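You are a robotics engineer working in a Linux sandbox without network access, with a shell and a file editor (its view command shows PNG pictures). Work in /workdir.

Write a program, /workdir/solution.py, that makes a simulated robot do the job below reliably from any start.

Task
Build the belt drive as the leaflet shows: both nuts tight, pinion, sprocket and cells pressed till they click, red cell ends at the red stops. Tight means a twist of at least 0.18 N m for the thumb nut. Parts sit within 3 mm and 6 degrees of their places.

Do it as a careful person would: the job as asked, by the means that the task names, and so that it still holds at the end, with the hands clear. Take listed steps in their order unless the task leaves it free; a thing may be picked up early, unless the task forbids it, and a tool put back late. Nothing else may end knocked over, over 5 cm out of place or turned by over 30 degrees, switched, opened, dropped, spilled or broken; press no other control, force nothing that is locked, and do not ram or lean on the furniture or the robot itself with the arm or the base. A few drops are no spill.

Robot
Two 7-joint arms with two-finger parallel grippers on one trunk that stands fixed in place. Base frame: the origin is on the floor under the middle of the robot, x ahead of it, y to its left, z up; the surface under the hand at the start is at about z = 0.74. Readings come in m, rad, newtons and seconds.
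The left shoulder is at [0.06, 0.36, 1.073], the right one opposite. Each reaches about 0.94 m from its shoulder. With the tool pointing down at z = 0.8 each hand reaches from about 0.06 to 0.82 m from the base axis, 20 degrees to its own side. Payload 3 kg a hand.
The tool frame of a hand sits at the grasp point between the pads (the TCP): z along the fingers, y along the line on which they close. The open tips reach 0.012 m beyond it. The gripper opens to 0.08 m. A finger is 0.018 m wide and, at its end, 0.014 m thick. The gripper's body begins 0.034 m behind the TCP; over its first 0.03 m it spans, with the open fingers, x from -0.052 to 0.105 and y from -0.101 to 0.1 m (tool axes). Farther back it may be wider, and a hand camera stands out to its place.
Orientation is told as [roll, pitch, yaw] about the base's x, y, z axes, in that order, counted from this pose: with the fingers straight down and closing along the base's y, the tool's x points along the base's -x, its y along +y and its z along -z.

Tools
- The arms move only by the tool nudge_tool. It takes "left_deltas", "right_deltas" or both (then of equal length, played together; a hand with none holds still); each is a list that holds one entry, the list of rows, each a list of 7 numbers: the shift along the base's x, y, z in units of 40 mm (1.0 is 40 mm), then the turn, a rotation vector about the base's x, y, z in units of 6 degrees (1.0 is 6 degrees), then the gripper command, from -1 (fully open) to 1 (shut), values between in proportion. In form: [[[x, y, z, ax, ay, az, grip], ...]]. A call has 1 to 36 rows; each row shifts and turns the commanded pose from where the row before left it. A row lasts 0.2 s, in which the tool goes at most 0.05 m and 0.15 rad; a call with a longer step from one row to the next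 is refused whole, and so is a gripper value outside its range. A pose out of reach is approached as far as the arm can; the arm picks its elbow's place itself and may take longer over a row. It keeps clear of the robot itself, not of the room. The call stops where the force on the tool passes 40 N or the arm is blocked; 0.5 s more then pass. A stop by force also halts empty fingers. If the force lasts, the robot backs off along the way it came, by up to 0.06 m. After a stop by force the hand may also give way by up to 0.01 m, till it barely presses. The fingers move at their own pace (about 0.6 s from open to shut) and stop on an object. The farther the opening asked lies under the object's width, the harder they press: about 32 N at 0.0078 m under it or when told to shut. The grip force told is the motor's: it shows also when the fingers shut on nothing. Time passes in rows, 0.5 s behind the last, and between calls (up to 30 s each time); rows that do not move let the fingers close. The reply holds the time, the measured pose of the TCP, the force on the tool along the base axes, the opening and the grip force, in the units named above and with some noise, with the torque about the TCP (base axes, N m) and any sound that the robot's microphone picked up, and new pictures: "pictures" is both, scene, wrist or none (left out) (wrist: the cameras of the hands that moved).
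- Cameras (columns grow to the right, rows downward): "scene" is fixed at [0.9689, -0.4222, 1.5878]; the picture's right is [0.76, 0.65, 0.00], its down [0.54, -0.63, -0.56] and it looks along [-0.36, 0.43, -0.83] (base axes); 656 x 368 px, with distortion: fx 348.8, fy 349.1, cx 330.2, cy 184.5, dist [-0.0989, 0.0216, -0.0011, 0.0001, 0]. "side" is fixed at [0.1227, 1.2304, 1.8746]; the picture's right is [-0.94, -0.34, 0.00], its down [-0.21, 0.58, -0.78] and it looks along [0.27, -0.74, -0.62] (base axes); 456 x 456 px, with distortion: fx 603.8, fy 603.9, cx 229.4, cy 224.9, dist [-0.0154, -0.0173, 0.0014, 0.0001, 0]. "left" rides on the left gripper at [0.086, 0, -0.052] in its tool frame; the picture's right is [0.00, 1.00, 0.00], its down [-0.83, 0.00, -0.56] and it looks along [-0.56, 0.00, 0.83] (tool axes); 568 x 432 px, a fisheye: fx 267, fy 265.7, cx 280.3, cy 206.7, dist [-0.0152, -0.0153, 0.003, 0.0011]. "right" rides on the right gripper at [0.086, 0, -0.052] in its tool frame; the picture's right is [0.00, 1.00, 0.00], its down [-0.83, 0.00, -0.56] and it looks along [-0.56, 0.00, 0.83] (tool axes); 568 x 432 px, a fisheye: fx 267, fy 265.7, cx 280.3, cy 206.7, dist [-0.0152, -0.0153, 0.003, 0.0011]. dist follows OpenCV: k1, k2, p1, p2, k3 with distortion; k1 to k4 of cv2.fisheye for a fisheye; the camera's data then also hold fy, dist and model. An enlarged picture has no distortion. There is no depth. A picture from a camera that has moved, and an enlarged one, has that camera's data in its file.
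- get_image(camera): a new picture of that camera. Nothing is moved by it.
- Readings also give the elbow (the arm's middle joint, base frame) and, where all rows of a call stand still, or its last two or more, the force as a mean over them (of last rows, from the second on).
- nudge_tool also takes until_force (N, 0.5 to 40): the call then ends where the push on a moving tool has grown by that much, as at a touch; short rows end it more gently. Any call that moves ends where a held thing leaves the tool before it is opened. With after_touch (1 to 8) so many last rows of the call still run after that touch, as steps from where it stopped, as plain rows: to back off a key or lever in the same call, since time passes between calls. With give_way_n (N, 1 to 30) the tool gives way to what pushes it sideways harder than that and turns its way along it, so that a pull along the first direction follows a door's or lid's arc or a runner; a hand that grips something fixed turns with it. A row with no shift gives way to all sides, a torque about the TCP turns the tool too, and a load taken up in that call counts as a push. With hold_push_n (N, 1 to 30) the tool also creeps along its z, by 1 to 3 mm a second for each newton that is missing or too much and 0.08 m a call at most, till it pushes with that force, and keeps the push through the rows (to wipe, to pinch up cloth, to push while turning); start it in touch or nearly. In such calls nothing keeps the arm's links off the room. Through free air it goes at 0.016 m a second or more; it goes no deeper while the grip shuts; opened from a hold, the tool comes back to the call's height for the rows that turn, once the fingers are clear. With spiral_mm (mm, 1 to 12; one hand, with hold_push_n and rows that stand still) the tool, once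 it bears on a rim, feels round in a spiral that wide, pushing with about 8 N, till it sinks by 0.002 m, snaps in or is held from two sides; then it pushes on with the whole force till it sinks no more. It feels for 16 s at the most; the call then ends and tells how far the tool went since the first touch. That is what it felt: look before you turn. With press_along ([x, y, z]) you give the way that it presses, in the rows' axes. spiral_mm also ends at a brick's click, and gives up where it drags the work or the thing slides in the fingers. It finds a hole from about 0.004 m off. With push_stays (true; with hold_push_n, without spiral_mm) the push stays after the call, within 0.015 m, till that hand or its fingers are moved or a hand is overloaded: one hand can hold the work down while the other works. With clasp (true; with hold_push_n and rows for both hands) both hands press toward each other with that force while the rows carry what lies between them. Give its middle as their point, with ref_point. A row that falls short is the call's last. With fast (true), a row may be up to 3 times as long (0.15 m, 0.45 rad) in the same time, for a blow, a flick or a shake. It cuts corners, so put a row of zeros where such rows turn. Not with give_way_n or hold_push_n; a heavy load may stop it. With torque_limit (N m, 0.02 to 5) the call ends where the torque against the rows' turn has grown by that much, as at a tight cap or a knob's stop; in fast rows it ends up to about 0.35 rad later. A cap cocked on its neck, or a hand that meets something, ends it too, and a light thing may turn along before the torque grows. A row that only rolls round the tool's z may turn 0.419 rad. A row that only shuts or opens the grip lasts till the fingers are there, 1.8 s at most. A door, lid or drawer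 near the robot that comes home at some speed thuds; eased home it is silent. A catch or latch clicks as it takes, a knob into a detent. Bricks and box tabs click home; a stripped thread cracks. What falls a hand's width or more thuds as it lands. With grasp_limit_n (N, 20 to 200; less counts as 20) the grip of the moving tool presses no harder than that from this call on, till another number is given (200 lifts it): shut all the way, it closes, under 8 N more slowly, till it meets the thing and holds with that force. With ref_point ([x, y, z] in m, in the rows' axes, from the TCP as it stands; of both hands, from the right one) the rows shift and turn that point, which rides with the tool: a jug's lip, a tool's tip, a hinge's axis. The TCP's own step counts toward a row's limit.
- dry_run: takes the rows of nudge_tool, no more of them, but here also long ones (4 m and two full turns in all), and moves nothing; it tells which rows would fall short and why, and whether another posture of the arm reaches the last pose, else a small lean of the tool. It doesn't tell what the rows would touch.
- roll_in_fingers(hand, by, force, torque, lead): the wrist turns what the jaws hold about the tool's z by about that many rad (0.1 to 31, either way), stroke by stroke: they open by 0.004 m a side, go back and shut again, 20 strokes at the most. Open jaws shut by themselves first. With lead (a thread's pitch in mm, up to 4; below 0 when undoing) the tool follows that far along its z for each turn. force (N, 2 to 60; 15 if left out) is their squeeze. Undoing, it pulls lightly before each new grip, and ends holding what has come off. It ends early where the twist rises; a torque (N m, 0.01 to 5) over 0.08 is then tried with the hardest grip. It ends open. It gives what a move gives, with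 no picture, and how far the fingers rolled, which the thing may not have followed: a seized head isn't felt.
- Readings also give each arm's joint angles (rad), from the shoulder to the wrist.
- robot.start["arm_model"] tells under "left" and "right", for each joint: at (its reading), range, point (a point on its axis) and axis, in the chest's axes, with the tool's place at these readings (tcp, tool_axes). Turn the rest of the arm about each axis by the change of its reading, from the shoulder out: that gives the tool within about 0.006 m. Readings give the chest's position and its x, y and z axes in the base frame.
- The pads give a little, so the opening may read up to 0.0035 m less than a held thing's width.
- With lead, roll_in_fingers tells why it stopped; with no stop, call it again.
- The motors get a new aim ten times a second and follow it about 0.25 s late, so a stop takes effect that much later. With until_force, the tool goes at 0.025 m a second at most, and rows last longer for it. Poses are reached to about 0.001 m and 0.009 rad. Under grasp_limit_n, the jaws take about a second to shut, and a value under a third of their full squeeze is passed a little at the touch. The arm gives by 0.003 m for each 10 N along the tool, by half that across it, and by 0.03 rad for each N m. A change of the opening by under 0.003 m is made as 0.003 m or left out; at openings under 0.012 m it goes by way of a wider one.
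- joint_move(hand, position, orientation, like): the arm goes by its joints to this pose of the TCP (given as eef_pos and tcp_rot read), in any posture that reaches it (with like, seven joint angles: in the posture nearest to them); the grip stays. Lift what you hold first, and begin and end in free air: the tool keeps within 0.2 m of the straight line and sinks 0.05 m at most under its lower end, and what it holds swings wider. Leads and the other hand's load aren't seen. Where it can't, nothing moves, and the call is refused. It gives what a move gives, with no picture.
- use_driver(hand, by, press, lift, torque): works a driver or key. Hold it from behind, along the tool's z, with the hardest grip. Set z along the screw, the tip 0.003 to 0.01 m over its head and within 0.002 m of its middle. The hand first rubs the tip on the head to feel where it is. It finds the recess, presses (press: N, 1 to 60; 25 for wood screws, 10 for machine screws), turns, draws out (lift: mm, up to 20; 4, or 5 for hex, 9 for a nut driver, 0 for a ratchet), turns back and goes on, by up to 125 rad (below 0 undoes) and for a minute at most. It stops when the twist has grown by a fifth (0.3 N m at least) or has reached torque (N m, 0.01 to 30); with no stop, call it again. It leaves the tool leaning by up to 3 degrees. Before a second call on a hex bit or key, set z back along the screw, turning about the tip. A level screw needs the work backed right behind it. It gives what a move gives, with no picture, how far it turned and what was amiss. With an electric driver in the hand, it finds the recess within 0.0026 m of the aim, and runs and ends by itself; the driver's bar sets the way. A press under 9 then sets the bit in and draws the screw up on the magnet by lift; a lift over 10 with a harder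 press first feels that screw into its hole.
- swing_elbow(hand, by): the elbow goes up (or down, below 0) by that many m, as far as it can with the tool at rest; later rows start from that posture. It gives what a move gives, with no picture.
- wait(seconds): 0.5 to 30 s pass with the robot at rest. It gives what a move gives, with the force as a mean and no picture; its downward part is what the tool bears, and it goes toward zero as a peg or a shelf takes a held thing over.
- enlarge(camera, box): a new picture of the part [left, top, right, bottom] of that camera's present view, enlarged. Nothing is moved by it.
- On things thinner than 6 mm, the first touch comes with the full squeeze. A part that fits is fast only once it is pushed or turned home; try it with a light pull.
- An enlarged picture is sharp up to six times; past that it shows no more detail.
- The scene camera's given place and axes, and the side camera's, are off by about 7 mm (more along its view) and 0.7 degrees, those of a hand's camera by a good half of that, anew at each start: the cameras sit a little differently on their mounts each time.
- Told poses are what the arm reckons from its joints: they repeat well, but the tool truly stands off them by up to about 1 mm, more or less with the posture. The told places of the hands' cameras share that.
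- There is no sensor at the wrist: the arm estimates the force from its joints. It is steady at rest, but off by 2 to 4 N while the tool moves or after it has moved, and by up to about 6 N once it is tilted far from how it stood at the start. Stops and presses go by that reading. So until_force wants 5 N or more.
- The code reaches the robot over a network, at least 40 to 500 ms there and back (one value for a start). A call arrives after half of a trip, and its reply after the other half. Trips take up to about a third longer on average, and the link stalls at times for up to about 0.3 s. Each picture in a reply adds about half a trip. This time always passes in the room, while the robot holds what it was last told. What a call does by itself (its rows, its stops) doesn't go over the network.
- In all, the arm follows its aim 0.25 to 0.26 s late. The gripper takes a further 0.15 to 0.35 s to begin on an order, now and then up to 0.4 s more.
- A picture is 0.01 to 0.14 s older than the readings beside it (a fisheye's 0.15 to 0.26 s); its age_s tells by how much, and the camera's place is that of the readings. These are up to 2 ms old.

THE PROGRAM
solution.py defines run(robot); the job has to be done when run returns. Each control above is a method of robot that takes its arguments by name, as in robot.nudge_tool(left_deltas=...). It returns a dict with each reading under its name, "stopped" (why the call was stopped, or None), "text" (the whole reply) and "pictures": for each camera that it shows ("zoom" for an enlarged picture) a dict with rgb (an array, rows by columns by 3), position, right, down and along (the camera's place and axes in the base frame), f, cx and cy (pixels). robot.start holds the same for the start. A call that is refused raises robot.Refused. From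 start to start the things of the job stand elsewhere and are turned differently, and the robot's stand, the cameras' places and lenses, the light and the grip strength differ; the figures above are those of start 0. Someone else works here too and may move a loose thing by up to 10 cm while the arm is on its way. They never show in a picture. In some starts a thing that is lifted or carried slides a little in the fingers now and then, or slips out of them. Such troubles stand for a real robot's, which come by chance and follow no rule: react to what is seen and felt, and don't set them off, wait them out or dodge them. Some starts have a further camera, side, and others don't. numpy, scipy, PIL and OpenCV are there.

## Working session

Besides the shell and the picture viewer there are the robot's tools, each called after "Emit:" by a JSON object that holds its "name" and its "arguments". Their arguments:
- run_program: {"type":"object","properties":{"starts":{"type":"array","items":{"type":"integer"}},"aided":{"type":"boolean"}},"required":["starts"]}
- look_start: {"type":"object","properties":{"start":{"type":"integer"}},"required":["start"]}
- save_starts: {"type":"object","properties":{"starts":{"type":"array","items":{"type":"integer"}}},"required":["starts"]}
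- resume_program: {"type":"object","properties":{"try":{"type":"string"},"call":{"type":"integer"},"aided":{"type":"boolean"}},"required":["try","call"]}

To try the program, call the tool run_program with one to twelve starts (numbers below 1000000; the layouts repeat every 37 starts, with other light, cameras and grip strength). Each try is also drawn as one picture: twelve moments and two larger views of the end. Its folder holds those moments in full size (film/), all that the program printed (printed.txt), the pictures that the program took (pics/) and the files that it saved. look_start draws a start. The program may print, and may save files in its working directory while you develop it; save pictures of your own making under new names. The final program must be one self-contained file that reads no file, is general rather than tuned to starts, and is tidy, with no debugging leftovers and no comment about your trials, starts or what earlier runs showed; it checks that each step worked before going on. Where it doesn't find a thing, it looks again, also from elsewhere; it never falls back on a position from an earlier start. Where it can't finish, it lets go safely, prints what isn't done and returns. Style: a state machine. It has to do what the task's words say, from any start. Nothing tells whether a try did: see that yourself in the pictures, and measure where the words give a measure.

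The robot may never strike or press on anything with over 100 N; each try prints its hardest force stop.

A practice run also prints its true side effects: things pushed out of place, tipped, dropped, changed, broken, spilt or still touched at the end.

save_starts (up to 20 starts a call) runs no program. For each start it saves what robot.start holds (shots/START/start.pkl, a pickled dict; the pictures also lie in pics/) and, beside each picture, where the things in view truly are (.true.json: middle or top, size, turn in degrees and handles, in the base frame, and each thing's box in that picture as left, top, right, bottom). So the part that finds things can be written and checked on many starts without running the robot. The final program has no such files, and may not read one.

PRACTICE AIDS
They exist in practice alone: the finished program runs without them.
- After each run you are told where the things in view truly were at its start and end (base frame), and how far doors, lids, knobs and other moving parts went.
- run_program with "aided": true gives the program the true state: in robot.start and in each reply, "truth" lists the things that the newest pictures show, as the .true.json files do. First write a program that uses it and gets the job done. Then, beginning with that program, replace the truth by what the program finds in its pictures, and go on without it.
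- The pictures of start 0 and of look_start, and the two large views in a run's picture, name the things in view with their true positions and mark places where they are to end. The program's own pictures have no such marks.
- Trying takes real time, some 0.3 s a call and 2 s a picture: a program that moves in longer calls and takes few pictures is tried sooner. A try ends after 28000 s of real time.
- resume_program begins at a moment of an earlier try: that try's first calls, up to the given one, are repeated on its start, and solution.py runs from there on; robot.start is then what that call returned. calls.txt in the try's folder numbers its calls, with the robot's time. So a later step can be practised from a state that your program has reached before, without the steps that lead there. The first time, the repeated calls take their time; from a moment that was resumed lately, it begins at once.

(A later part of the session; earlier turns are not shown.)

View /tmp/m.png

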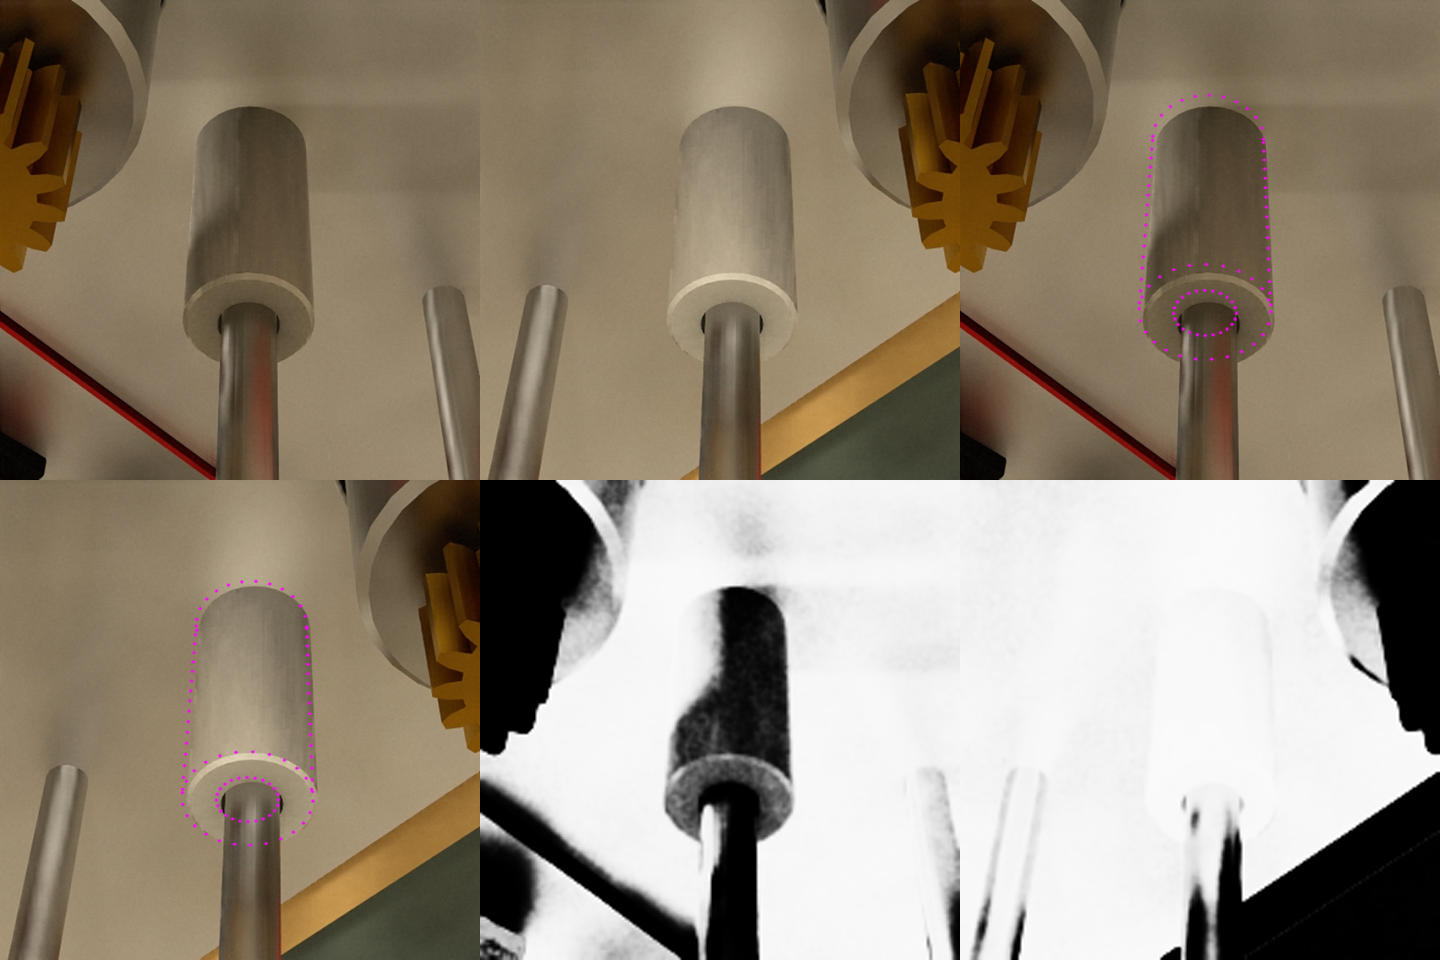

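```bash
cd /workdir; ls; wc -l src/*; ls runs | tail -20
```

```text
dev
pics
runs
shots
solution.py
src
start0
   20 src/00_head.py
  185 src/10_geometry.py
  204 src/20_kit.py
  138 src/30_camera.py
   91 src/40_fit.py
  149 src/45_search.py
  200 src/50_arm.py
   53 src/53_relief.py
  194 src/55_bench.py
  284 src/60_plan.py
   91 src/65_pilot.py
  370 src/70_job.py
 1979 total
021_start142
021_start144
021_start145
021_start147
022_start117
022_start121
022_start136
022_start137
023_start148
023_start149
023_start157
023_start160
023_start164
023_start170
023_start172
023_start175
023_start177
023_start179
023_start181
023_start184
```

```bash
cd /workdir; cat src/70_job.py
```

```text
# --------------------------------------------------------------------- the state machine

# Places of the left hand, as x and y from the plate's middle, height, pitch and yaw in degrees.
SURVEY = [(-200, 200, 960, 0, 0), (-80, 340, 960, 0, 0), (60, 320, 950, 12, 0), (70, 150, 950, 12, 0), (-90, 100, 970, 0, 0)]
CALIBRATION = [(-90, 100, 970, 0, 0), (20, 60, 900, 0, -75), (-10, 0, 880, -20, 0), (20, 0, 920, 22, 0), (20, -60, 900, 0, 75)]
SECOND_SURVEY = [(-280, 60, 930, 0, 0), (-200, 330, 930, 0, 30), (20, 380, 930, 0, -40), (110, 230, 900, 25, 0),
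                 (90, 40, 910, 25, 0), (-20, 60, 920, 0, -70), (-40, 0, 900, -15, 0)]
MOST_ATTEMPTS, MOST_SEARCHES = 20, 6
NUT_TORQUE, NUT_PITCH = 0.27, 1.0


def vantage(arm, origin, x, y, height, pitch, yaw):
    """A pose over a point; the right hand's is the mirror image of the left hand's."""
    return pose((origin[0] + x, origin[1] + arm.side * y, height), attitude_of(Y * pitch * DEG, arm.side * yaw * DEG))


class Job:
    """Each state is a method that gives the next one."""

    def __init__(self, robot):
        self.link = Link(robot)
        self.arms = [Arm(self.link, name) for name in ("left", "right")]
        self.bench = self.pilot = None
        self.steps = list(STEPS)
        self.start_step()

    def start_step(self):
        self.attempts, self.searches, self.spoiled = 0, 0, []
        self.plan, self.last_seen, self.clicks_before = Plan(), None, self.link.clicks
        self.arm_error, self.was_level = np.zeros(3), True
        self.seat, self.target, self.lift = None, None, 0.0
        self.turned, self.tight = 0.0, False

    @property
    def step(self):
        return self.steps[0]

    @property
    def arm(self):
        return self.plan.arm

    @property
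    def clicked(self):
        return self.link.clicks > self.clicks_before

    def run(self, state):
        while state:
            try:
                state = state()
            except Trouble as trouble:
                print(f"Trouble in '{state.__name__}': {trouble}.")
                state = None if state == self.finish else self.again(self.recover)

    def again(self, state):
        """Counts a further attempt at the present step."""
        self.attempts += 1
        return state if self.attempts <= MOST_ATTEMPTS else self.finish

    # Finding things

    def find_plate(self):
        for place in ((560, 170, 1020), (620, 230, 1100), (470, 200, 1080)):
            views = []
            for arm in self.arms:
                arm.move(vantage(arm, (0, 0), *place, 0, 0))
                views.append(arm.look())
            plate = rough_plate(views)
            if plate is not None:
                self.bench = Bench(plate)
                self.pilot = Pilot(self.arms, self.bench)
                return self.survey
        print("The work board is not to be seen.")
        return self.finish

    def survey(self):
        """Calibrates both cameras on the plate, and finds the furniture and the parts."""
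        bench, plates, views = self.bench, [], {}
        for arm in self.arms:
            origin = bench.plate[:3, 3]
            views[arm] = self.pilot.wide_views(arm, [vantage(arm, origin, *place) for place in SURVEY])
            vantages = [arm.within_reach(vantage(arm, origin, *place)) for place in CALIBRATION]
            fit = calibrate(arm.camera, bench.plate, self.pilot.close_views(arm, vantages, Thing(PLATE, bench.plate).points))
            bench.plate = fit.pose
            bench.learn_colour(arm.camera, views[arm])
            plates.append(fit.pose)
        difference = inverse(plates[0]) @ plates[1]
        if np.linalg.norm(difference[:3, 3]) > 4:
            raise Trouble("the two cameras disagree about the plate")
        bench.plate = plates[0] @ pose(difference[:3, 3] / 2, turn(rotation_vector(difference[:3, :3]) / 2))
        bench.find_furniture([view for arm in self.arms for view in views[arm][1:3]])
        bench.find_parts([view for arm in self.arms for view in views[arm]])
        bench.surveyed = True
        return self.choose_part

    def search_for_part(self):
        """Looks round the place where the part was last seen, and after that all over the bench."""
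        bench, self.searches = self.bench, self.searches + 1
        if self.searches > MOST_SEARCHES:
            print(f"The {self.step.kind.name} is not to be found.")
            return self.finish
        if self.last_seen is not None:
            spot, self.last_seen = self.last_seen, None
            arm = self.arm or self.arms[0]
            arm.asked_opening = FULL_OPENING
            places = ((-40, 0, 930, 0, 0), (30, 80, 900, 12, 0), (30, -80, 900, 12, 0))
            views = self.pilot.wide_views(arm, [vantage(arm, spot, *place) for place in places])
        else:
            views, places = [], SURVEY if self.searches % 2 else SECOND_SURVEY
            for arm in self.arms:
                arm.asked_opening = FULL_OPENING
                views += self.pilot.wide_views(arm, [vantage(arm, bench.plate[:3, 3], *place) for place in places])
            bench.parts = [part for part in bench.parts if part.fitted]
        bench.find_parts(views, on_plate=True)
        return self.choose_part

    def lose(self, part):
        self.last_seen = part.middle
        if part in self.bench.parts:
            self.bench.parts.remove(part)
        return self.search_for_part

    # Picking up

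    def choose_part(self):
        if not self.steps:
            return self.finish
        parts = [part for part in self.bench.parts if part.kind is self.step.kind and not part.fitted]
        if not parts:
            return self.search_for_part
        plan = plan_for(self.arms, self.bench, parts, self.step, self.spoiled)
        if plan.arm is None:
            print(f"There seems to be no way to take the {self.step.kind.name}.")
            return self.lose(plan.part)
        self.plan = plan
        return self.inspect

    def inspect(self):
        """Measures the part from just above its grasp, and plans anew."""
        arm, part = self.arm, self.plan.part
        arm.asked_opening = FULL_OPENING
        pairs = self.pilot.parallel_vantages(arm, backed_off(self.plan.pick, 30)) + self.pilot.crossed_vantages(arm, part)
        sighting = self.bench.find_again(part, self.pilot.clearest_views(arm, pairs, part))
        if not convincing(part.kind, sighting):
            print(f"The {part.kind.name} is no longer where it was.")
            self.bench.refuted.append(part)
            return self.lose(part)
        self.arm_error, self.searches = -self.bench.put_down(part, sighting.pose), 0
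        plan = plan_for([arm], self.bench, [part], self.step, self.spoiled)
        if plan.cost > self.plan.cost + 4 or not near(plan.pick, self.plan.pick, 30, 30 * DEG):
            return self.again(self.choose_part)
        self.plan = plan
        return self.pick_up if plan.push is None else self.push_out

    def push_out(self):
        """Pushes a cramped part to where the fingers have room round it."""
        arm, part, start = self.arm, self.plan.part, shifted(self.plan.pick, self.arm_error)
        self.spoiled.append(self.plan.pick)
        arm.set_fingers(max(1, self.plan.grasp.width))
        if not self.pilot.approach(arm, shifted(start, 8 * Z), start):
            arm.feel_towards(shifted(start, self.plan.push), pace=3)
        part.pose = shifted(part.pose, (arm.pose[:3, 3] - start[:3, 3]) * (0.8, 0.8, 0))
        arm.move(shifted(arm.pose, 6 * Z - 3 * unit(self.plan.push)), pace=5)
        return self.again(self.lose(part))

    def pick_up(self):
        arm, part, grasp = self.arm, self.plan.part, self.plan.grasp
        pick = shifted(self.plan.pick, self.arm_error)
        arm.set_fingers(grasp.opening)
        if self.pilot.approach(arm, backed_off(pick), pick) and arm.miss(pick) > 2.5:
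            raise Trouble(f"the hand touched something on its way to the {part.kind.name}")
        if arm.miss(pick) > 0.8:
            arm.move(pick, tolerance=0.8, pace=5)
        arm.set_fingers(0)
        if not grasp.fits(arm.opening):
            raise Trouble(f"the fingers closed to {arm.opening:.1f} mm on the {part.kind.name}")
        miss = (inverse(arm.pose) @ pick)[:3, 3] * (1, 0, 1)
        if arm.feel_towards(shifted(arm.pose, 12 * Z)) and arm.feel_towards(shifted(arm.pose, 5 * Z)):
            raise Trouble(f"the {part.kind.name} does not lift")
        self.bench.parts.remove(part)
        arm.load = Part(part.shape, shifted(inverse(grasp.tool), miss), part.kind)
        self.was_level = not grasp.skew and min(abs(abs(part.pose[2, 2]) - level) for level in (0, 1)) < 1e-6
        return self.aim

    def held_grasp(self):
        """The grasp as it now is."""
        grasp, load = self.plan.grasp, self.arm.load
        if not grasp.fits(self.arm.opening):
            raise Trouble(f"the {load.kind.name} has left the fingers")
        lean = angle_between(load.pose[:3, 2], -Z) / DEG if math.isfinite(grasp.lean) else math.inf
        return Grasp(inverse(load.pose), grasp.width, lean)

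    def set_down(self):
        """Puts the part on a free spot, to take it anew."""
        arm, grasp, relief = self.arm, self.held_grasp(), self.bench.relief()
        choice = choose_stage(arm, relief, arm.load.kind, free_spots(arm, self.bench, relief), grasp)
        if choice.tool is None:
            raise Trouble(f"there is no way to set the {arm.load.kind.name} down")
        if not self.pilot.approach(arm, shifted(choice.tool, 6 * Z)):
            arm.feel_towards(shifted(choice.tool, (choice.lift - 1) * Z), pace=1.5)
        part = Part(arm.load.shape, arm.pose @ arm.load.pose, arm.load.kind)
        self.let_go()
        if part.pose[2, 2] > 0.7:
            part.pose = turned_about(part.middle, swing(part.pose[:3, 2], Z)) @ part.pose
        part.pose = shifted(part.pose, (self.bench.floor(part.middle) - part.points[:, 2].min()) * Z)
        self.bench.parts.append(part)
        return self.again(self.choose_part)

    def let_go(self):
        """Opens the fingers a little and backs off."""
        arm = self.arm
        arm.load = None
        arm.set_fingers(max(arm.opening, self.plan.grasp.width + SPARE_OPENING))
        arm.move(backed_off(arm.pose), pace=8)

    # Fitting

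    def aim(self):
        """Measures the part in the hand, and its seat from just above it."""
        arm, step, bench, load = self.arm, self.step, self.bench, self.arm.load
        seat = bench.plate @ step.seat
        choice = choose_seat(arm, self.bench.relief(), step, seat, self.held_grasp())
        if choice.tool is None:
            return self.set_down
        around = apply(seat, step.kind.shape.points)
        around = np.vstack([around + offset for offset in (step.guide * Z, 25 * X, -25 * X, 25 * Y, -25 * Y)])
        views, close_ups = [], []
        for place in self.pilot.parallel_vantages(arm, shifted(choice.tool, (step.guide - step.rest + 12) * Z))[0]:
            views += self.pilot.close_views(arm, [place], around)
            close_ups.append(arm.look_closely(apply(arm.pose, load.points), border=8))
        load.pose = find_in_hand(load.kind, load.pose, close_ups, self.was_level).pose
        choice = choose_seat(arm, self.bench.relief(), step, seat, self.held_grasp())
        if choice.tool is None:
            return self.set_down
        self.seat = bench.measure_seat(step, views)
        self.target, self.lift = self.seat @ inverse(seat) @ choice.tool, choice.lift
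        return self.insert

    def insert(self):
        """Threads the part on, feeling round for the way in if it stops short."""
        arm, step = self.arm, self.step
        entry, goal = shifted(self.target, (step.guide - step.rest + 4) * Z), shifted(self.target, self.lift * Z)
        self.clicks_before = self.link.clicks
        if not self.pilot.approach(arm, entry):
            arm.move(entry, tolerance=0.3, pace=5)
            threaded = shifted(entry, -min(9, entry[2, 3] - goal[2, 3]) * Z)
            if not arm.feel_towards(threaded, pace=1.2):
                arm.feel_towards(shifted(goal, -0.7 * Z), pace=3)
        self.held_grasp()
        if arm.pose[2, 3] > goal[2, 3] + 2.5:
            arm.push_down(10, spiral_mm=3)
        if arm.pose[2, 3] > goal[2, 3] + 2.5 and not self.clicked:
            raise Trouble(f"the {step.kind.name} does not go on")
        return self.tighten if step.kind is NUT else self.release

    def release(self):
        if self.step.carrier and not self.clicked:
            self.arm.push_down(20)
        self.let_go()
        return self.press if self.step.clicks and not self.clicked else self.verify

    def press(self):
        """Presses the part home with the fingertips."""
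        arm, part = self.arm, Thing(self.step.kind.shape, shifted(self.seat, self.step.rest * Z))
        top = np.array([*part.middle[:2], part.points[:, 2].max()])
        tools = pose(top + (12 - self.step.rest) * Z, self.bench.plate[:3, :3]) @ SPINS @ pose(rotation=POINTING_DOWN)
        if self.step.kind is CELL:
            tools = tools[::len(tools) // 2]
        choice = choose(arm, self.bench.relief(), tools, Grasp(None, 0, 0))
        if choice.tool is None:
            raise Trouble(f"there is no way to press the {self.step.kind.name}")
        touch = shifted(choice.tool, self.step.rest * Z)
        self.pilot.travel(arm, self.pilot.hover(arm, shifted(arm.pose, 15 * Z)))
        arm.set_fingers(4)
        self.pilot.approach(arm, shifted(touch, 12 * Z), shifted(touch, 2 * Z))
        for force in (20, 28):
            if not self.clicked:
                arm.push_down(force)
        arm.move(shifted(arm.pose, 20 * Z), pace=8)
        return self.verify

    def tighten(self):
        """Runs the nut down its stud, setting the hand right again after every few turns."""
        arm, home = self.arm, shifted(self.target, -(self.step.rest + 1) * Z)
        for _ in range(10):
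            text = self.link.call("roll_in_fingers", hand=arm.name, by=15, lead=NUT_PITCH, torque=NUT_TORQUE)["text"]
            self.turned += float(re.search(r"fingers rolled: (-?[\d.]+)", text)[1])
            if "stopped:" in text:
                break
            arm.load, arm.asked_opening = None, arm.opening
            left = max(0, self.step.rest - self.turned / math.tau * NUT_PITCH)
            arm.move(pose(home[:3, 3] + left * Z, swing(arm.pose[:3, 2], home[:3, 2]) @ arm.pose[:3, :3]), tolerance=0.8, pace=5)
        self.tight = "torque asked for" in text
        self.let_go()
        return self.verify

    def regrip(self):
        """Goes back to a nut that is on its stud but not yet tight."""
        self.arm.set_fingers(self.plan.grasp.width + SPARE_OPENING)
        if self.pilot.approach(self.arm, shifted(self.target, 20 * Z), self.target):
            raise Trouble("the hand touched something on its way to the nut")
        return self.tighten

    def verify(self):
        """Checks in pictures that the part sits on its seat."""
        arm, step = self.arm, self.step
        self.pilot.travel(arm, self.pilot.hover(arm, shifted(arm.pose, 12 * Z)))
        arm.asked_opening = FULL_OPENING
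        part = Part(step.kind.shape, self.bench.plate @ step.seat, step.kind)
        views = self.pilot.clearest_views(arm, self.pilot.crossed_vantages(arm, part), part)
        sighting = self.bench.find_on_seat(step, self.seat, views)
        miss = apply(sighting.pose, part.shape.middle) - apply(self.seat, part.shape.middle)
        in_line = sighting.score > 0.3 and math.hypot(*miss[:2]) < 2.5 and angle_between(
            sighting.pose[:3, 2], self.seat[:3, 2]) < 5 * DEG
        if in_line and step.kind is NUT and (miss[2] > 2.5 or not self.tight):
            print("The nut is not yet tight.")
            return self.again(self.regrip)
        if in_line and miss[2] < 2.5:
            print(f"Done: {step.title}.")
            part.fitted = True
            self.bench.parts.append(part)
            self.steps.pop(0)
            self.start_step()
            return self.choose_part
        print(f"The {step.kind.name} is not on its seat.")
        if not convincing(step.kind, sighting):
            return self.again(self.lose(part))
        self.bench.put_down(part, sighting.pose)
        return self.again(self.choose_part)

    # When things go wrong

    def recover(self):
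        """Gets the hand clear, and goes on with what it holds or else looks for the part."""
        if self.bench is None or not self.bench.surveyed:
            self.park_both()
            return self.find_plate
        arm = self.arm
        if arm is None:
            return self.choose_part
        if arm.load and self.plan.grasp.fits(arm.opening):
            self.pilot.fly(arm, self.pilot.hover(arm, shifted(arm.pose, 10 * Z)))
            return self.aim if self.attempts % 3 else self.set_down
        if arm.load:
            lost = Thing(arm.load.shape, arm.pose @ arm.load.pose)
            self.let_go()
            return self.lose(lost)
        self.spoiled.append(self.plan.pick)
        self.let_go()
        self.pilot.park(arm)
        return self.choose_part

    def finish(self):
        """Lets go of anything still held, takes the hands away, and tells what is left undone."""
        for step in self.steps:
            print(f"Not done: {step.title}.")
        if self.arm and self.arm.load:
            with contextlib.suppress(Trouble):
                self.set_down()
        self.park_both()
        return None

    def park_both(self):
        for arm in self.arms if self.pilot else ():
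            with contextlib.suppress(Trouble):
                self.pilot.park(arm)


def run(robot):
    job = Job(robot)
    job.run(job.find_plate)
```

```bash
cd /workdir; cat src/00_head.py src/10_geometry.py src/20_kit.py
```

```text
"""Builds the belt drive of the leaflet with a two-armed robot.

The hand cameras are calibrated on the drive plate, and every part is found by fitting
its known shape to the pictures.  A state machine then takes the leaflet's steps in
order: find a part, plan a grasp, pick it up, measure it in the hand, fit it, press or
tighten it, and check the result.  Lengths are in millimetres, angles in radians.
"""
import contextlib
import copy
import functools
import itertools
import math
import re
from dataclasses import dataclass, field, replace

import cv2
import numpy as np
from scipy import ndimage
from scipy.spatial.transform import Rotation

# --------------------------------------------------------------------------- geometry

DEG = math.pi / 180
X, Y, Z = np.eye(3)


def unit(v):
    return v / np.maximum(np.linalg.norm(v, axis=-1, keepdims=True), 1e-12)


def turn(vector):
    """The rotation matrix of a rotation vector."""
    return cv2.Rodrigues(np.asarray(vector, float))[0]


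def rotation_vector(matrix):
    return Rotation.from_matrix(matrix).as_rotvec()


def angle_between(a, b):
    return math.atan2(np.linalg.norm(np.cross(a, b)), np.dot(a, b))


def swing(a, b):
    """The smallest rotation that takes direction a to direction b."""
    axis = np.cross(a, b)
    if np.linalg.norm(axis) < 1e-9:
        axis = np.cross(a, X if abs(a[0]) < 0.9 else Y)
    return turn(unit(axis) * angle_between(a, b))


def pose(position=(0, 0, 0), rotation=np.eye(3)):
    matrix = np.eye(4)
    matrix[:3, :3], matrix[:3, 3] = rotation, position
    return matrix


def inverse(matrix):
    return pose(-matrix[:3, 3] @ matrix[:3, :3], matrix[:3, :3].T)


def shifted(matrix, shift):
    return pose(matrix[:3, 3] + shift, matrix[:3, :3])


def turned_about(point, rotation):
    return pose(point - rotation @ point, rotation)


def apply(matrix, points):
    return np.asarray(points, float) @ matrix[:3, :3].T + matrix[:3, 3]


def segment(start, end, spacing):
    """Points along a straight edge, and its direction at each."""
    start, span = np.asarray(start, float), np.subtract(end, start)
    count = max(1, round(np.linalg.norm(span) / spacing))
    points = start + np.outer((np.arange(count) + 0.5) / count, span)
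    return points, np.tile(unit(span), (count, 1))


def circle(centre, radius, spacing):
    """Points round a level circle, and its direction at each."""
    angles = np.linspace(0, math.tau, max(8, round(math.tau * radius / spacing)), endpoint=False)
    outward = np.c_[np.cos(angles), np.sin(angles), 0 * angles]
    return np.add(centre, radius * outward), outward[:, [1, 0, 2]] * (-1, 1, 0)


def ticks(low, high, spacing):
    return np.linspace(low, high, math.ceil((high - low) / spacing) + 1)


@dataclass(frozen=True)
class Cylinder:
    """An upright cylinder; teeth reach that far to either side of its radius."""
    radius: float
    bottom: float
    top: float
    colour: str
    x: float = 0
    y: float = 0
    teeth: float = 0

    def edges(self, eye, spacing):
        towards = eye[:2] - (self.x, self.y)
        bearing = math.atan2(towards[1], towards[0])
        spread = math.acos(min(1, self.radius / max(np.linalg.norm(towards), 1e-6)))
        for angle in (bearing - spread, bearing + spread):
            x, y = self.x + self.radius * math.cos(angle), self.y + self.radius * math.sin(angle)
            yield segment((x, y, self.bottom), (x, y, self.top), spacing)
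        for z in (self.bottom, self.top):
            yield circle((self.x, self.y, z), self.radius, spacing)

    def entry(self, eye, rays, slack):
        """How far along each ray the solid, shrunk by slack, begins (inf if missed)."""
        offset = eye[:2] - (self.x, self.y)
        a = rays[:, 0] ** 2 + rays[:, 1] ** 2 + 1e-12
        b = rays[:, :2] @ offset
        square = b * b - a * (offset @ offset - (self.radius - slack) ** 2)
        root = np.sqrt(np.maximum(square, 0))
        caps = np.subtract((self.bottom + slack, self.top - slack), eye[2]) / (rays[:, 2:] + 1e-12)
        near = np.maximum((-b - root) / a, caps.min(1))
        far = np.minimum((-b + root) / a, caps.max(1))
        return np.where((square > 0) & (far > near) & (far > 0), near, np.inf)

    def surface(self, spacing):
        radius = self.radius + self.teeth
        rings = [(radius, z) for z in ticks(self.bottom, self.top, 2 * spacing)]
        rings += [(r, z) for r in np.arange(radius - 2 * spacing, 0, -2 * spacing) for z in (self.bottom, self.top)]
        return np.vstack([circle((self.x, self.y, z), r, spacing)[0] for r, z in rings])


@dataclass(frozen=True)
class Box:
    x: tuple
    y: tuple
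    z: tuple
    colour: str
    teeth: float = 0

    @property
    def bounds(self):
        return np.sort([self.x, self.y, self.z], axis=1).T.astype(float)

    @property
    def corners(self):
        return np.array(list(itertools.product(self.x, self.y, self.z)), float)

    def edges(self, eye, spacing):
        corners = self.corners
        for index, bit in itertools.product(range(8), (1, 2, 4)):
            if not index & bit:
                yield segment(corners[index], corners[index | bit], spacing)

    def entry(self, eye, rays, slack):
        low, high = self.bounds
        first, second = (low + slack - eye) / (rays + 1e-12), (high - slack - eye) / (rays + 1e-12)
        near, far = np.minimum(first, second).max(1), np.maximum(first, second).min(1)
        return np.where((far > near) & (far > 0), near, np.inf)

    def surface(self, spacing):
        low, high = self.bounds
        grid = np.stack(np.meshgrid(*(ticks(a, b, spacing) for a, b in zip(low, high))), -1).reshape(-1, 3)
        return grid[((grid == low) | (grid == high)).any(1)]


@dataclass(frozen=True)
class Ring:
    """A circular edge on a face, such as the mouth of a bore."""
    radius: float
    z: float
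    x: float = 0
    y: float = 0
    teeth: float = 0

    def edges(self, eye, spacing):
        yield circle((self.x, self.y, self.z), self.radius, spacing / 2)


class Shape:
    """Solids and marks in a frame of their own."""

    def __init__(self, *members):
        self.members = members
        self.solids = [member for member in members if not isinstance(member, Ring)]
        self.points = np.vstack([solid.surface(3 if isinstance(solid, Cylinder) else 4) for solid in self.solids])
        self.middle = (self.points.min(0) + self.points.max(0)) / 2
        self.reach = np.linalg.norm(self.points - self.middle, axis=1).max()

    def entries(self, eye, points, slack=0.0):
        """For each solid, the share of the way from the eye to each point at which it is met."""
        return np.array([solid.entry(eye, points - eye, slack) for solid in self.solids])

    def hides(self, eye, points, slack=0.15):
        return self.entries(eye, points, slack).min(0) < 1

    def outline(self, eye, spacing):
        """The edges seen from the eye: points, their directions, and the size of their teeth."""
        runs = [(points, tangents, np.full(len(points), float(member.teeth)))
                for member in self.members for points, tangents in member.edges(eye, spacing)]
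        points, tangents, teeth = (np.concatenate(column) for column in zip(*runs))
        seen = ~self.hides(eye, points)
        return points[seen], tangents[seen], teeth[seen]


# ----------------------------------------------------------------------------- the kit
# The plate's frame has its origin in the middle of the plate's top face, with the cell
# holders toward -x and the red stops toward -y.  A part's axis is its z.

ROW_X, WELL_Y, POST_Y = 26, 58, 88
SHAFT_Y = {"white": 26, "yellow": -6, "blue": -42}
BUSH_LENGTH = {"white": 26, "yellow": 34, "blue": 42}
HOLDER_X, HOLDER_Y = -40, 38
SHAFT_TOP, POST_TOP, STUD_TOP = 65, 56, 74
BOARD_Z, TABLE_Z = -12, -21
BOARD_X, BOARD_Y = (-123, 167), (-340, 340)
SIGNS = list(itertools.product((-1, 1), repeat=2))


def holder(x, y):
    yield Box((x - 11, x + 11), (y - 29, y + 29), (0, 2.7), "black")
    yield Box((x - 8, x + 8), (y - 29, y - 25.7), (2.7, 15), "red")
    yield Box((x - 8, x + 8), (y + 25.7, y + 29), (2.7, 15), "black")
    for a, b in SIGNS:
        yield Box((x + a * 7.6, x + a * 10.7), (y + b * 17.4, y + b * 22.7), (2.7, 11.3), "black")


def cradle(x, y):
    yield Box((x - 11, x + 11), (y - 22, y + 22), (BOARD_Z, -6), "wood")
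    for a, b in SIGNS:
        yield Box((x + a * 7.7, x + a * 11), (y + b * 16, y + b * 22), (-6, -1), "wood")


def peg(x, y):
    yield Cylinder(10, BOARD_Z, -4, "wood", x, y)
    yield Cylinder(2.2, -4, 1.5, "wood", x, y)


PLATE = Shape(
    Box((-60, 60), (-102, 102), (BOARD_Z, 0), "white"), Ring(14.7, 0, ROW_X, WELL_Y),
    *(Cylinder(2.5, 0, SHAFT_TOP - 1, "steel", ROW_X, y) for y in SHAFT_Y.values()),
    *(Cylinder(6, 0, POST_TOP, "brass", ROW_X, y) for y in (POST_Y, -POST_Y)),
    *(Cylinder(3, POST_TOP, STUD_TOP, "steel", ROW_X, y) for y in (POST_Y, -POST_Y)),
    *holder(HOLDER_X, HOLDER_Y), *holder(HOLDER_X, -HOLDER_Y))
BOARD = Shape(Box(BOARD_X, BOARD_Y, (TABLE_Z, BOARD_Z), "board"))
FITTINGS = [
    Shape(*(Box((a * 60.5, a * 71), (-50, 50), (BOARD_Z, -4), "wood") for a in (-1, 1)),
          *(Box((-28, 28), (b * 102.5, b * 113), (BOARD_Z, -4), "wood") for b in (-1, 1))),
    Shape(*(Box((104, 140), (y - 4, y + 4), (BOARD_Z, -2), "wood") for y in (-65, 65))),
    *(Shape(*peg(x, y)) for x in (-63, 22) for y in (-170, -255)),
    *(Shape(*cradle(97, y)) for y in (-170, -255)),
    *(Shape(Cylinder(2, BOARD_Z, -2, "wood", 2, y)) for y in (165, 225, 285)),
    *(Shape(Cylinder(2.6, BOARD_Z, -2, "wood", 72, y)) for y in (165, 225)),
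    Shape(Cylinder(4, BOARD_Z, -4, "wood", -63, 225))]
LEAFLET = Shape(Box((0, 6), (-210, 210), (0, 297), "white"))
LEAFLET_Z, LEAFLET_LEAN = TABLE_Z + 4.7, 30 * DEG
BASKET = Shape(Box((-132, 132), (-107, 107), (0, 80), "white"), Box((-112, 112), (-127, 127), (0, 80), "white"),
               *(Cylinder(20, 0, 80, "white", a * 112, b * 107) for a, b in SIGNS))
BASKET_RIM = Shape(*(Box((a * 128.5, a * 131.5), (-100, 100), (79.5, 80), "white") for a in (-1, 1)),
                   *(Box((-105, 105), (b * 123.5, b * 126.5), (79.5, 80), "white") for b in (-1, 1)))


@dataclass(frozen=True, eq=False)
class Kind:
    """A kind of part.

    The pads take it across its axis, where it is `width` wide, at one of `heights`, the first
    for choice.  `disc` is the height of a wider portion below that.
    """
    name: str
    shape: Shape
    colour: str
    width: float
    heights: tuple
    disc: float = 0
    reversible: bool = False

    @property
    def length(self):
        return self.shape.points[:, 2].max()

    def badge(self):
        """The portion of the part that has its main colour."""
        return Shape(*(solid for solid in self.shape.solids if solid.colour == self.colour))

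    def may_cover(self, area):
        """Whether a patch of its colour, seen from above, is about the right size."""
        face = np.prod(np.sort(np.ptp(self.badge.points, axis=0))[1:])
        return 0.15 * face < area < 3 * face + 900


def bored(radius, length, *solids):
    return Shape(*solids, Ring(radius, 0), Ring(radius, length))


def bush(colour):
    length = BUSH_LENGTH[colour]
    return Kind(f"{colour} bush", bored(2.85, length, Cylinder(6, 0, length, colour)), colour,
                12, (length - 8, length / 2), reversible=True)


def gear(colour):
    shape = bored(2.85, 16, Cylinder(23.9, 0, 6, colour, teeth=1.1), Cylinder(7.9, 6, 16, colour, teeth=1.1))
    return Kind(f"{colour} gear", shape, colour, 15, (12.5,), disc=6)


CELL = Kind("cell", Shape(Cylinder(7, 0, 34, "green"), Cylinder(7, 34, 50, "red")), "red", 14, (25, 15, 35))
MOTOR = Kind("motor", Shape(Cylinder(14, 0, 5, "black"), Cylinder(14, 5, 31, "steel"), Ring(13, 32),
                            Cylinder(5, 31, 34, "steel"), Cylinder(2, 34, 43, "steel")), "steel", 28, (26, 18))
PINION = Kind("pinion", bored(2.35, 10, Cylinder(7.9, 0, 10, "brass", teeth=1.1)), "brass", 15, (6.5,),
              reversible=True)
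BUSHES = {colour: bush(colour) for colour in SHAFT_Y}
GEARS = {"white": gear("white"), "yellow": gear("yellow"),
         "blue": Kind("blue gear", Shape(Cylinder(27.9, 0, 6, "blue", teeth=1.1), Cylinder(7, 6, 24, "blue"),
                                         Cylinder(4, 24, 34, "steel"), Ring(2.85, 0)), "blue", 14, (17,), disc=6)}
BRIDGE = Kind("bridge", Shape(Box((-13, 13), (-99, 99), (0, 5), "red"), *(
    Ring(radius, z, 0, y) for z in (0, 5)
    for radius, y in ((3.3, POST_Y), (3.3, -POST_Y), (2.9, SHAFT_Y["white"]), (2.9, SHAFT_Y["yellow"]),
                      (7.5, SHAFT_Y["blue"])))), "red", 26, (0.5,))
NUT = Kind("thumb nut", bored(3.35, 15, Cylinder(7, 0, 5, "brass"), Cylinder(12.7, 5, 15, "brass", teeth=0.3)),
           "brass", 25, (11,))
SPROCKET = Kind("sprocket", bored(4.35, 15, Cylinder(18.2, 0, 5, "black", teeth=1.8), Cylinder(10, 5, 15, "black")),
                "black", 20, (11.5,), disc=5)


@dataclass(eq=False)
class Thing:
    shape: Shape
    pose: np.ndarray

    @property
    def middle(self):
        return apply(self.pose, self.shape.middle)

    @property
    def points(self):
        return apply(self.pose, self.shape.points)


@dataclass(eq=False)
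class Part(Thing):
    kind: Kind
    fitted: bool = False


@dataclass(frozen=True, eq=False)
class Step:
    """A step of the leaflet.

    `seat` is the part's place in the plate's frame.  Counted from there upward, it meets what
    guides it at `guide`, comes to rest at `rest` before it is pressed or screwed home, and may
    be let go at up to `drop`.  The fingers may lean from its axis by up to `lean` degrees.
    """
    title: str
    kind: Kind
    seat: np.ndarray
    guide: float
    rest: float = 0
    drop: float = 0
    lean: float = 0
    carrier: Kind = None

    @property
    def clicks(self):
        return self.kind in (CELL, PINION, SPROCKET)


def in_row(y, z):
    return pose((ROW_X, y, z))


STEPS = [
    *(Step(f"press the {which} cell in", CELL, pose((HOLDER_X, y + 25, 10), turn(X * 90 * DEG)), 12, rest=5, lean=180)
      for which, y in (("first", -HOLDER_Y), ("second", HOLDER_Y))),
    Step("set the motor in its well", MOTOR, in_row(WELL_Y, -9), 9, drop=2, lean=20),
    Step("press the pinion on", PINION, in_row(WELL_Y, 25), 10, rest=1, lean=20, carrier=MOTOR),
    *(Step(f"put the {colour} bush on", BUSHES[colour], in_row(y, 0), SHAFT_TOP, drop=44, lean=60)
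      for colour, y in SHAFT_Y.items()),
    *(Step(f"put the {colour} gear on", GEARS[colour], in_row(y, BUSH_LENGTH[colour]), SHAFT_TOP - BUSH_LENGTH[colour],
           drop=6, lean=30) for colour, y in SHAFT_Y.items()),
    Step("put the bridge on", BRIDGE, in_row(0, POST_TOP), STUD_TOP - POST_TOP + 2, drop=2, lean=50),
    *(Step(f"tighten the {which} nut", NUT, in_row(y, POST_TOP + 5), STUD_TOP - POST_TOP - 5, rest=5.5)
      for which, y in (("first", POST_Y), ("second", -POST_Y))),
    Step("press the sprocket on", SPROCKET, in_row(SHAFT_Y["blue"], 66), 10, rest=1, lean=20, carrier=GEARS["blue"]),
]


PAD_CENTRE = 7


def fingers(opening):
    half = opening / 2
    return [Box((-breadth, breadth), (side * half, side * (half + thickness)), z, "grey") for side in (-1, 1)
            for breadth, thickness, z in ((9, 14, (-8, 12)), (10, 20, (-18, -8)), (10.5, 27, (-34, -18)))]


# The gripper in its tool frame: body, motor box, camera, its bracket, and the wrist.
HAND_BODY = [Box((-21, 21), (-101, 101), (-100, -34), "grey"), Box((-52, -20), (-16, 16), (-85, -46), "grey"),
             Box((66, 106), (-14, 14), (-75, -34), "grey"), Box((20, 80), (-14, 14), (-100, -58), "grey"),
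             Cylinder(55, -250, -95, "grey")]


def hand_shape(opening):
    """What the hand camera sees of its own gripper, at an opening in whole millimetres."""
    return Shape(*fingers(opening), HAND_BODY[0])
```

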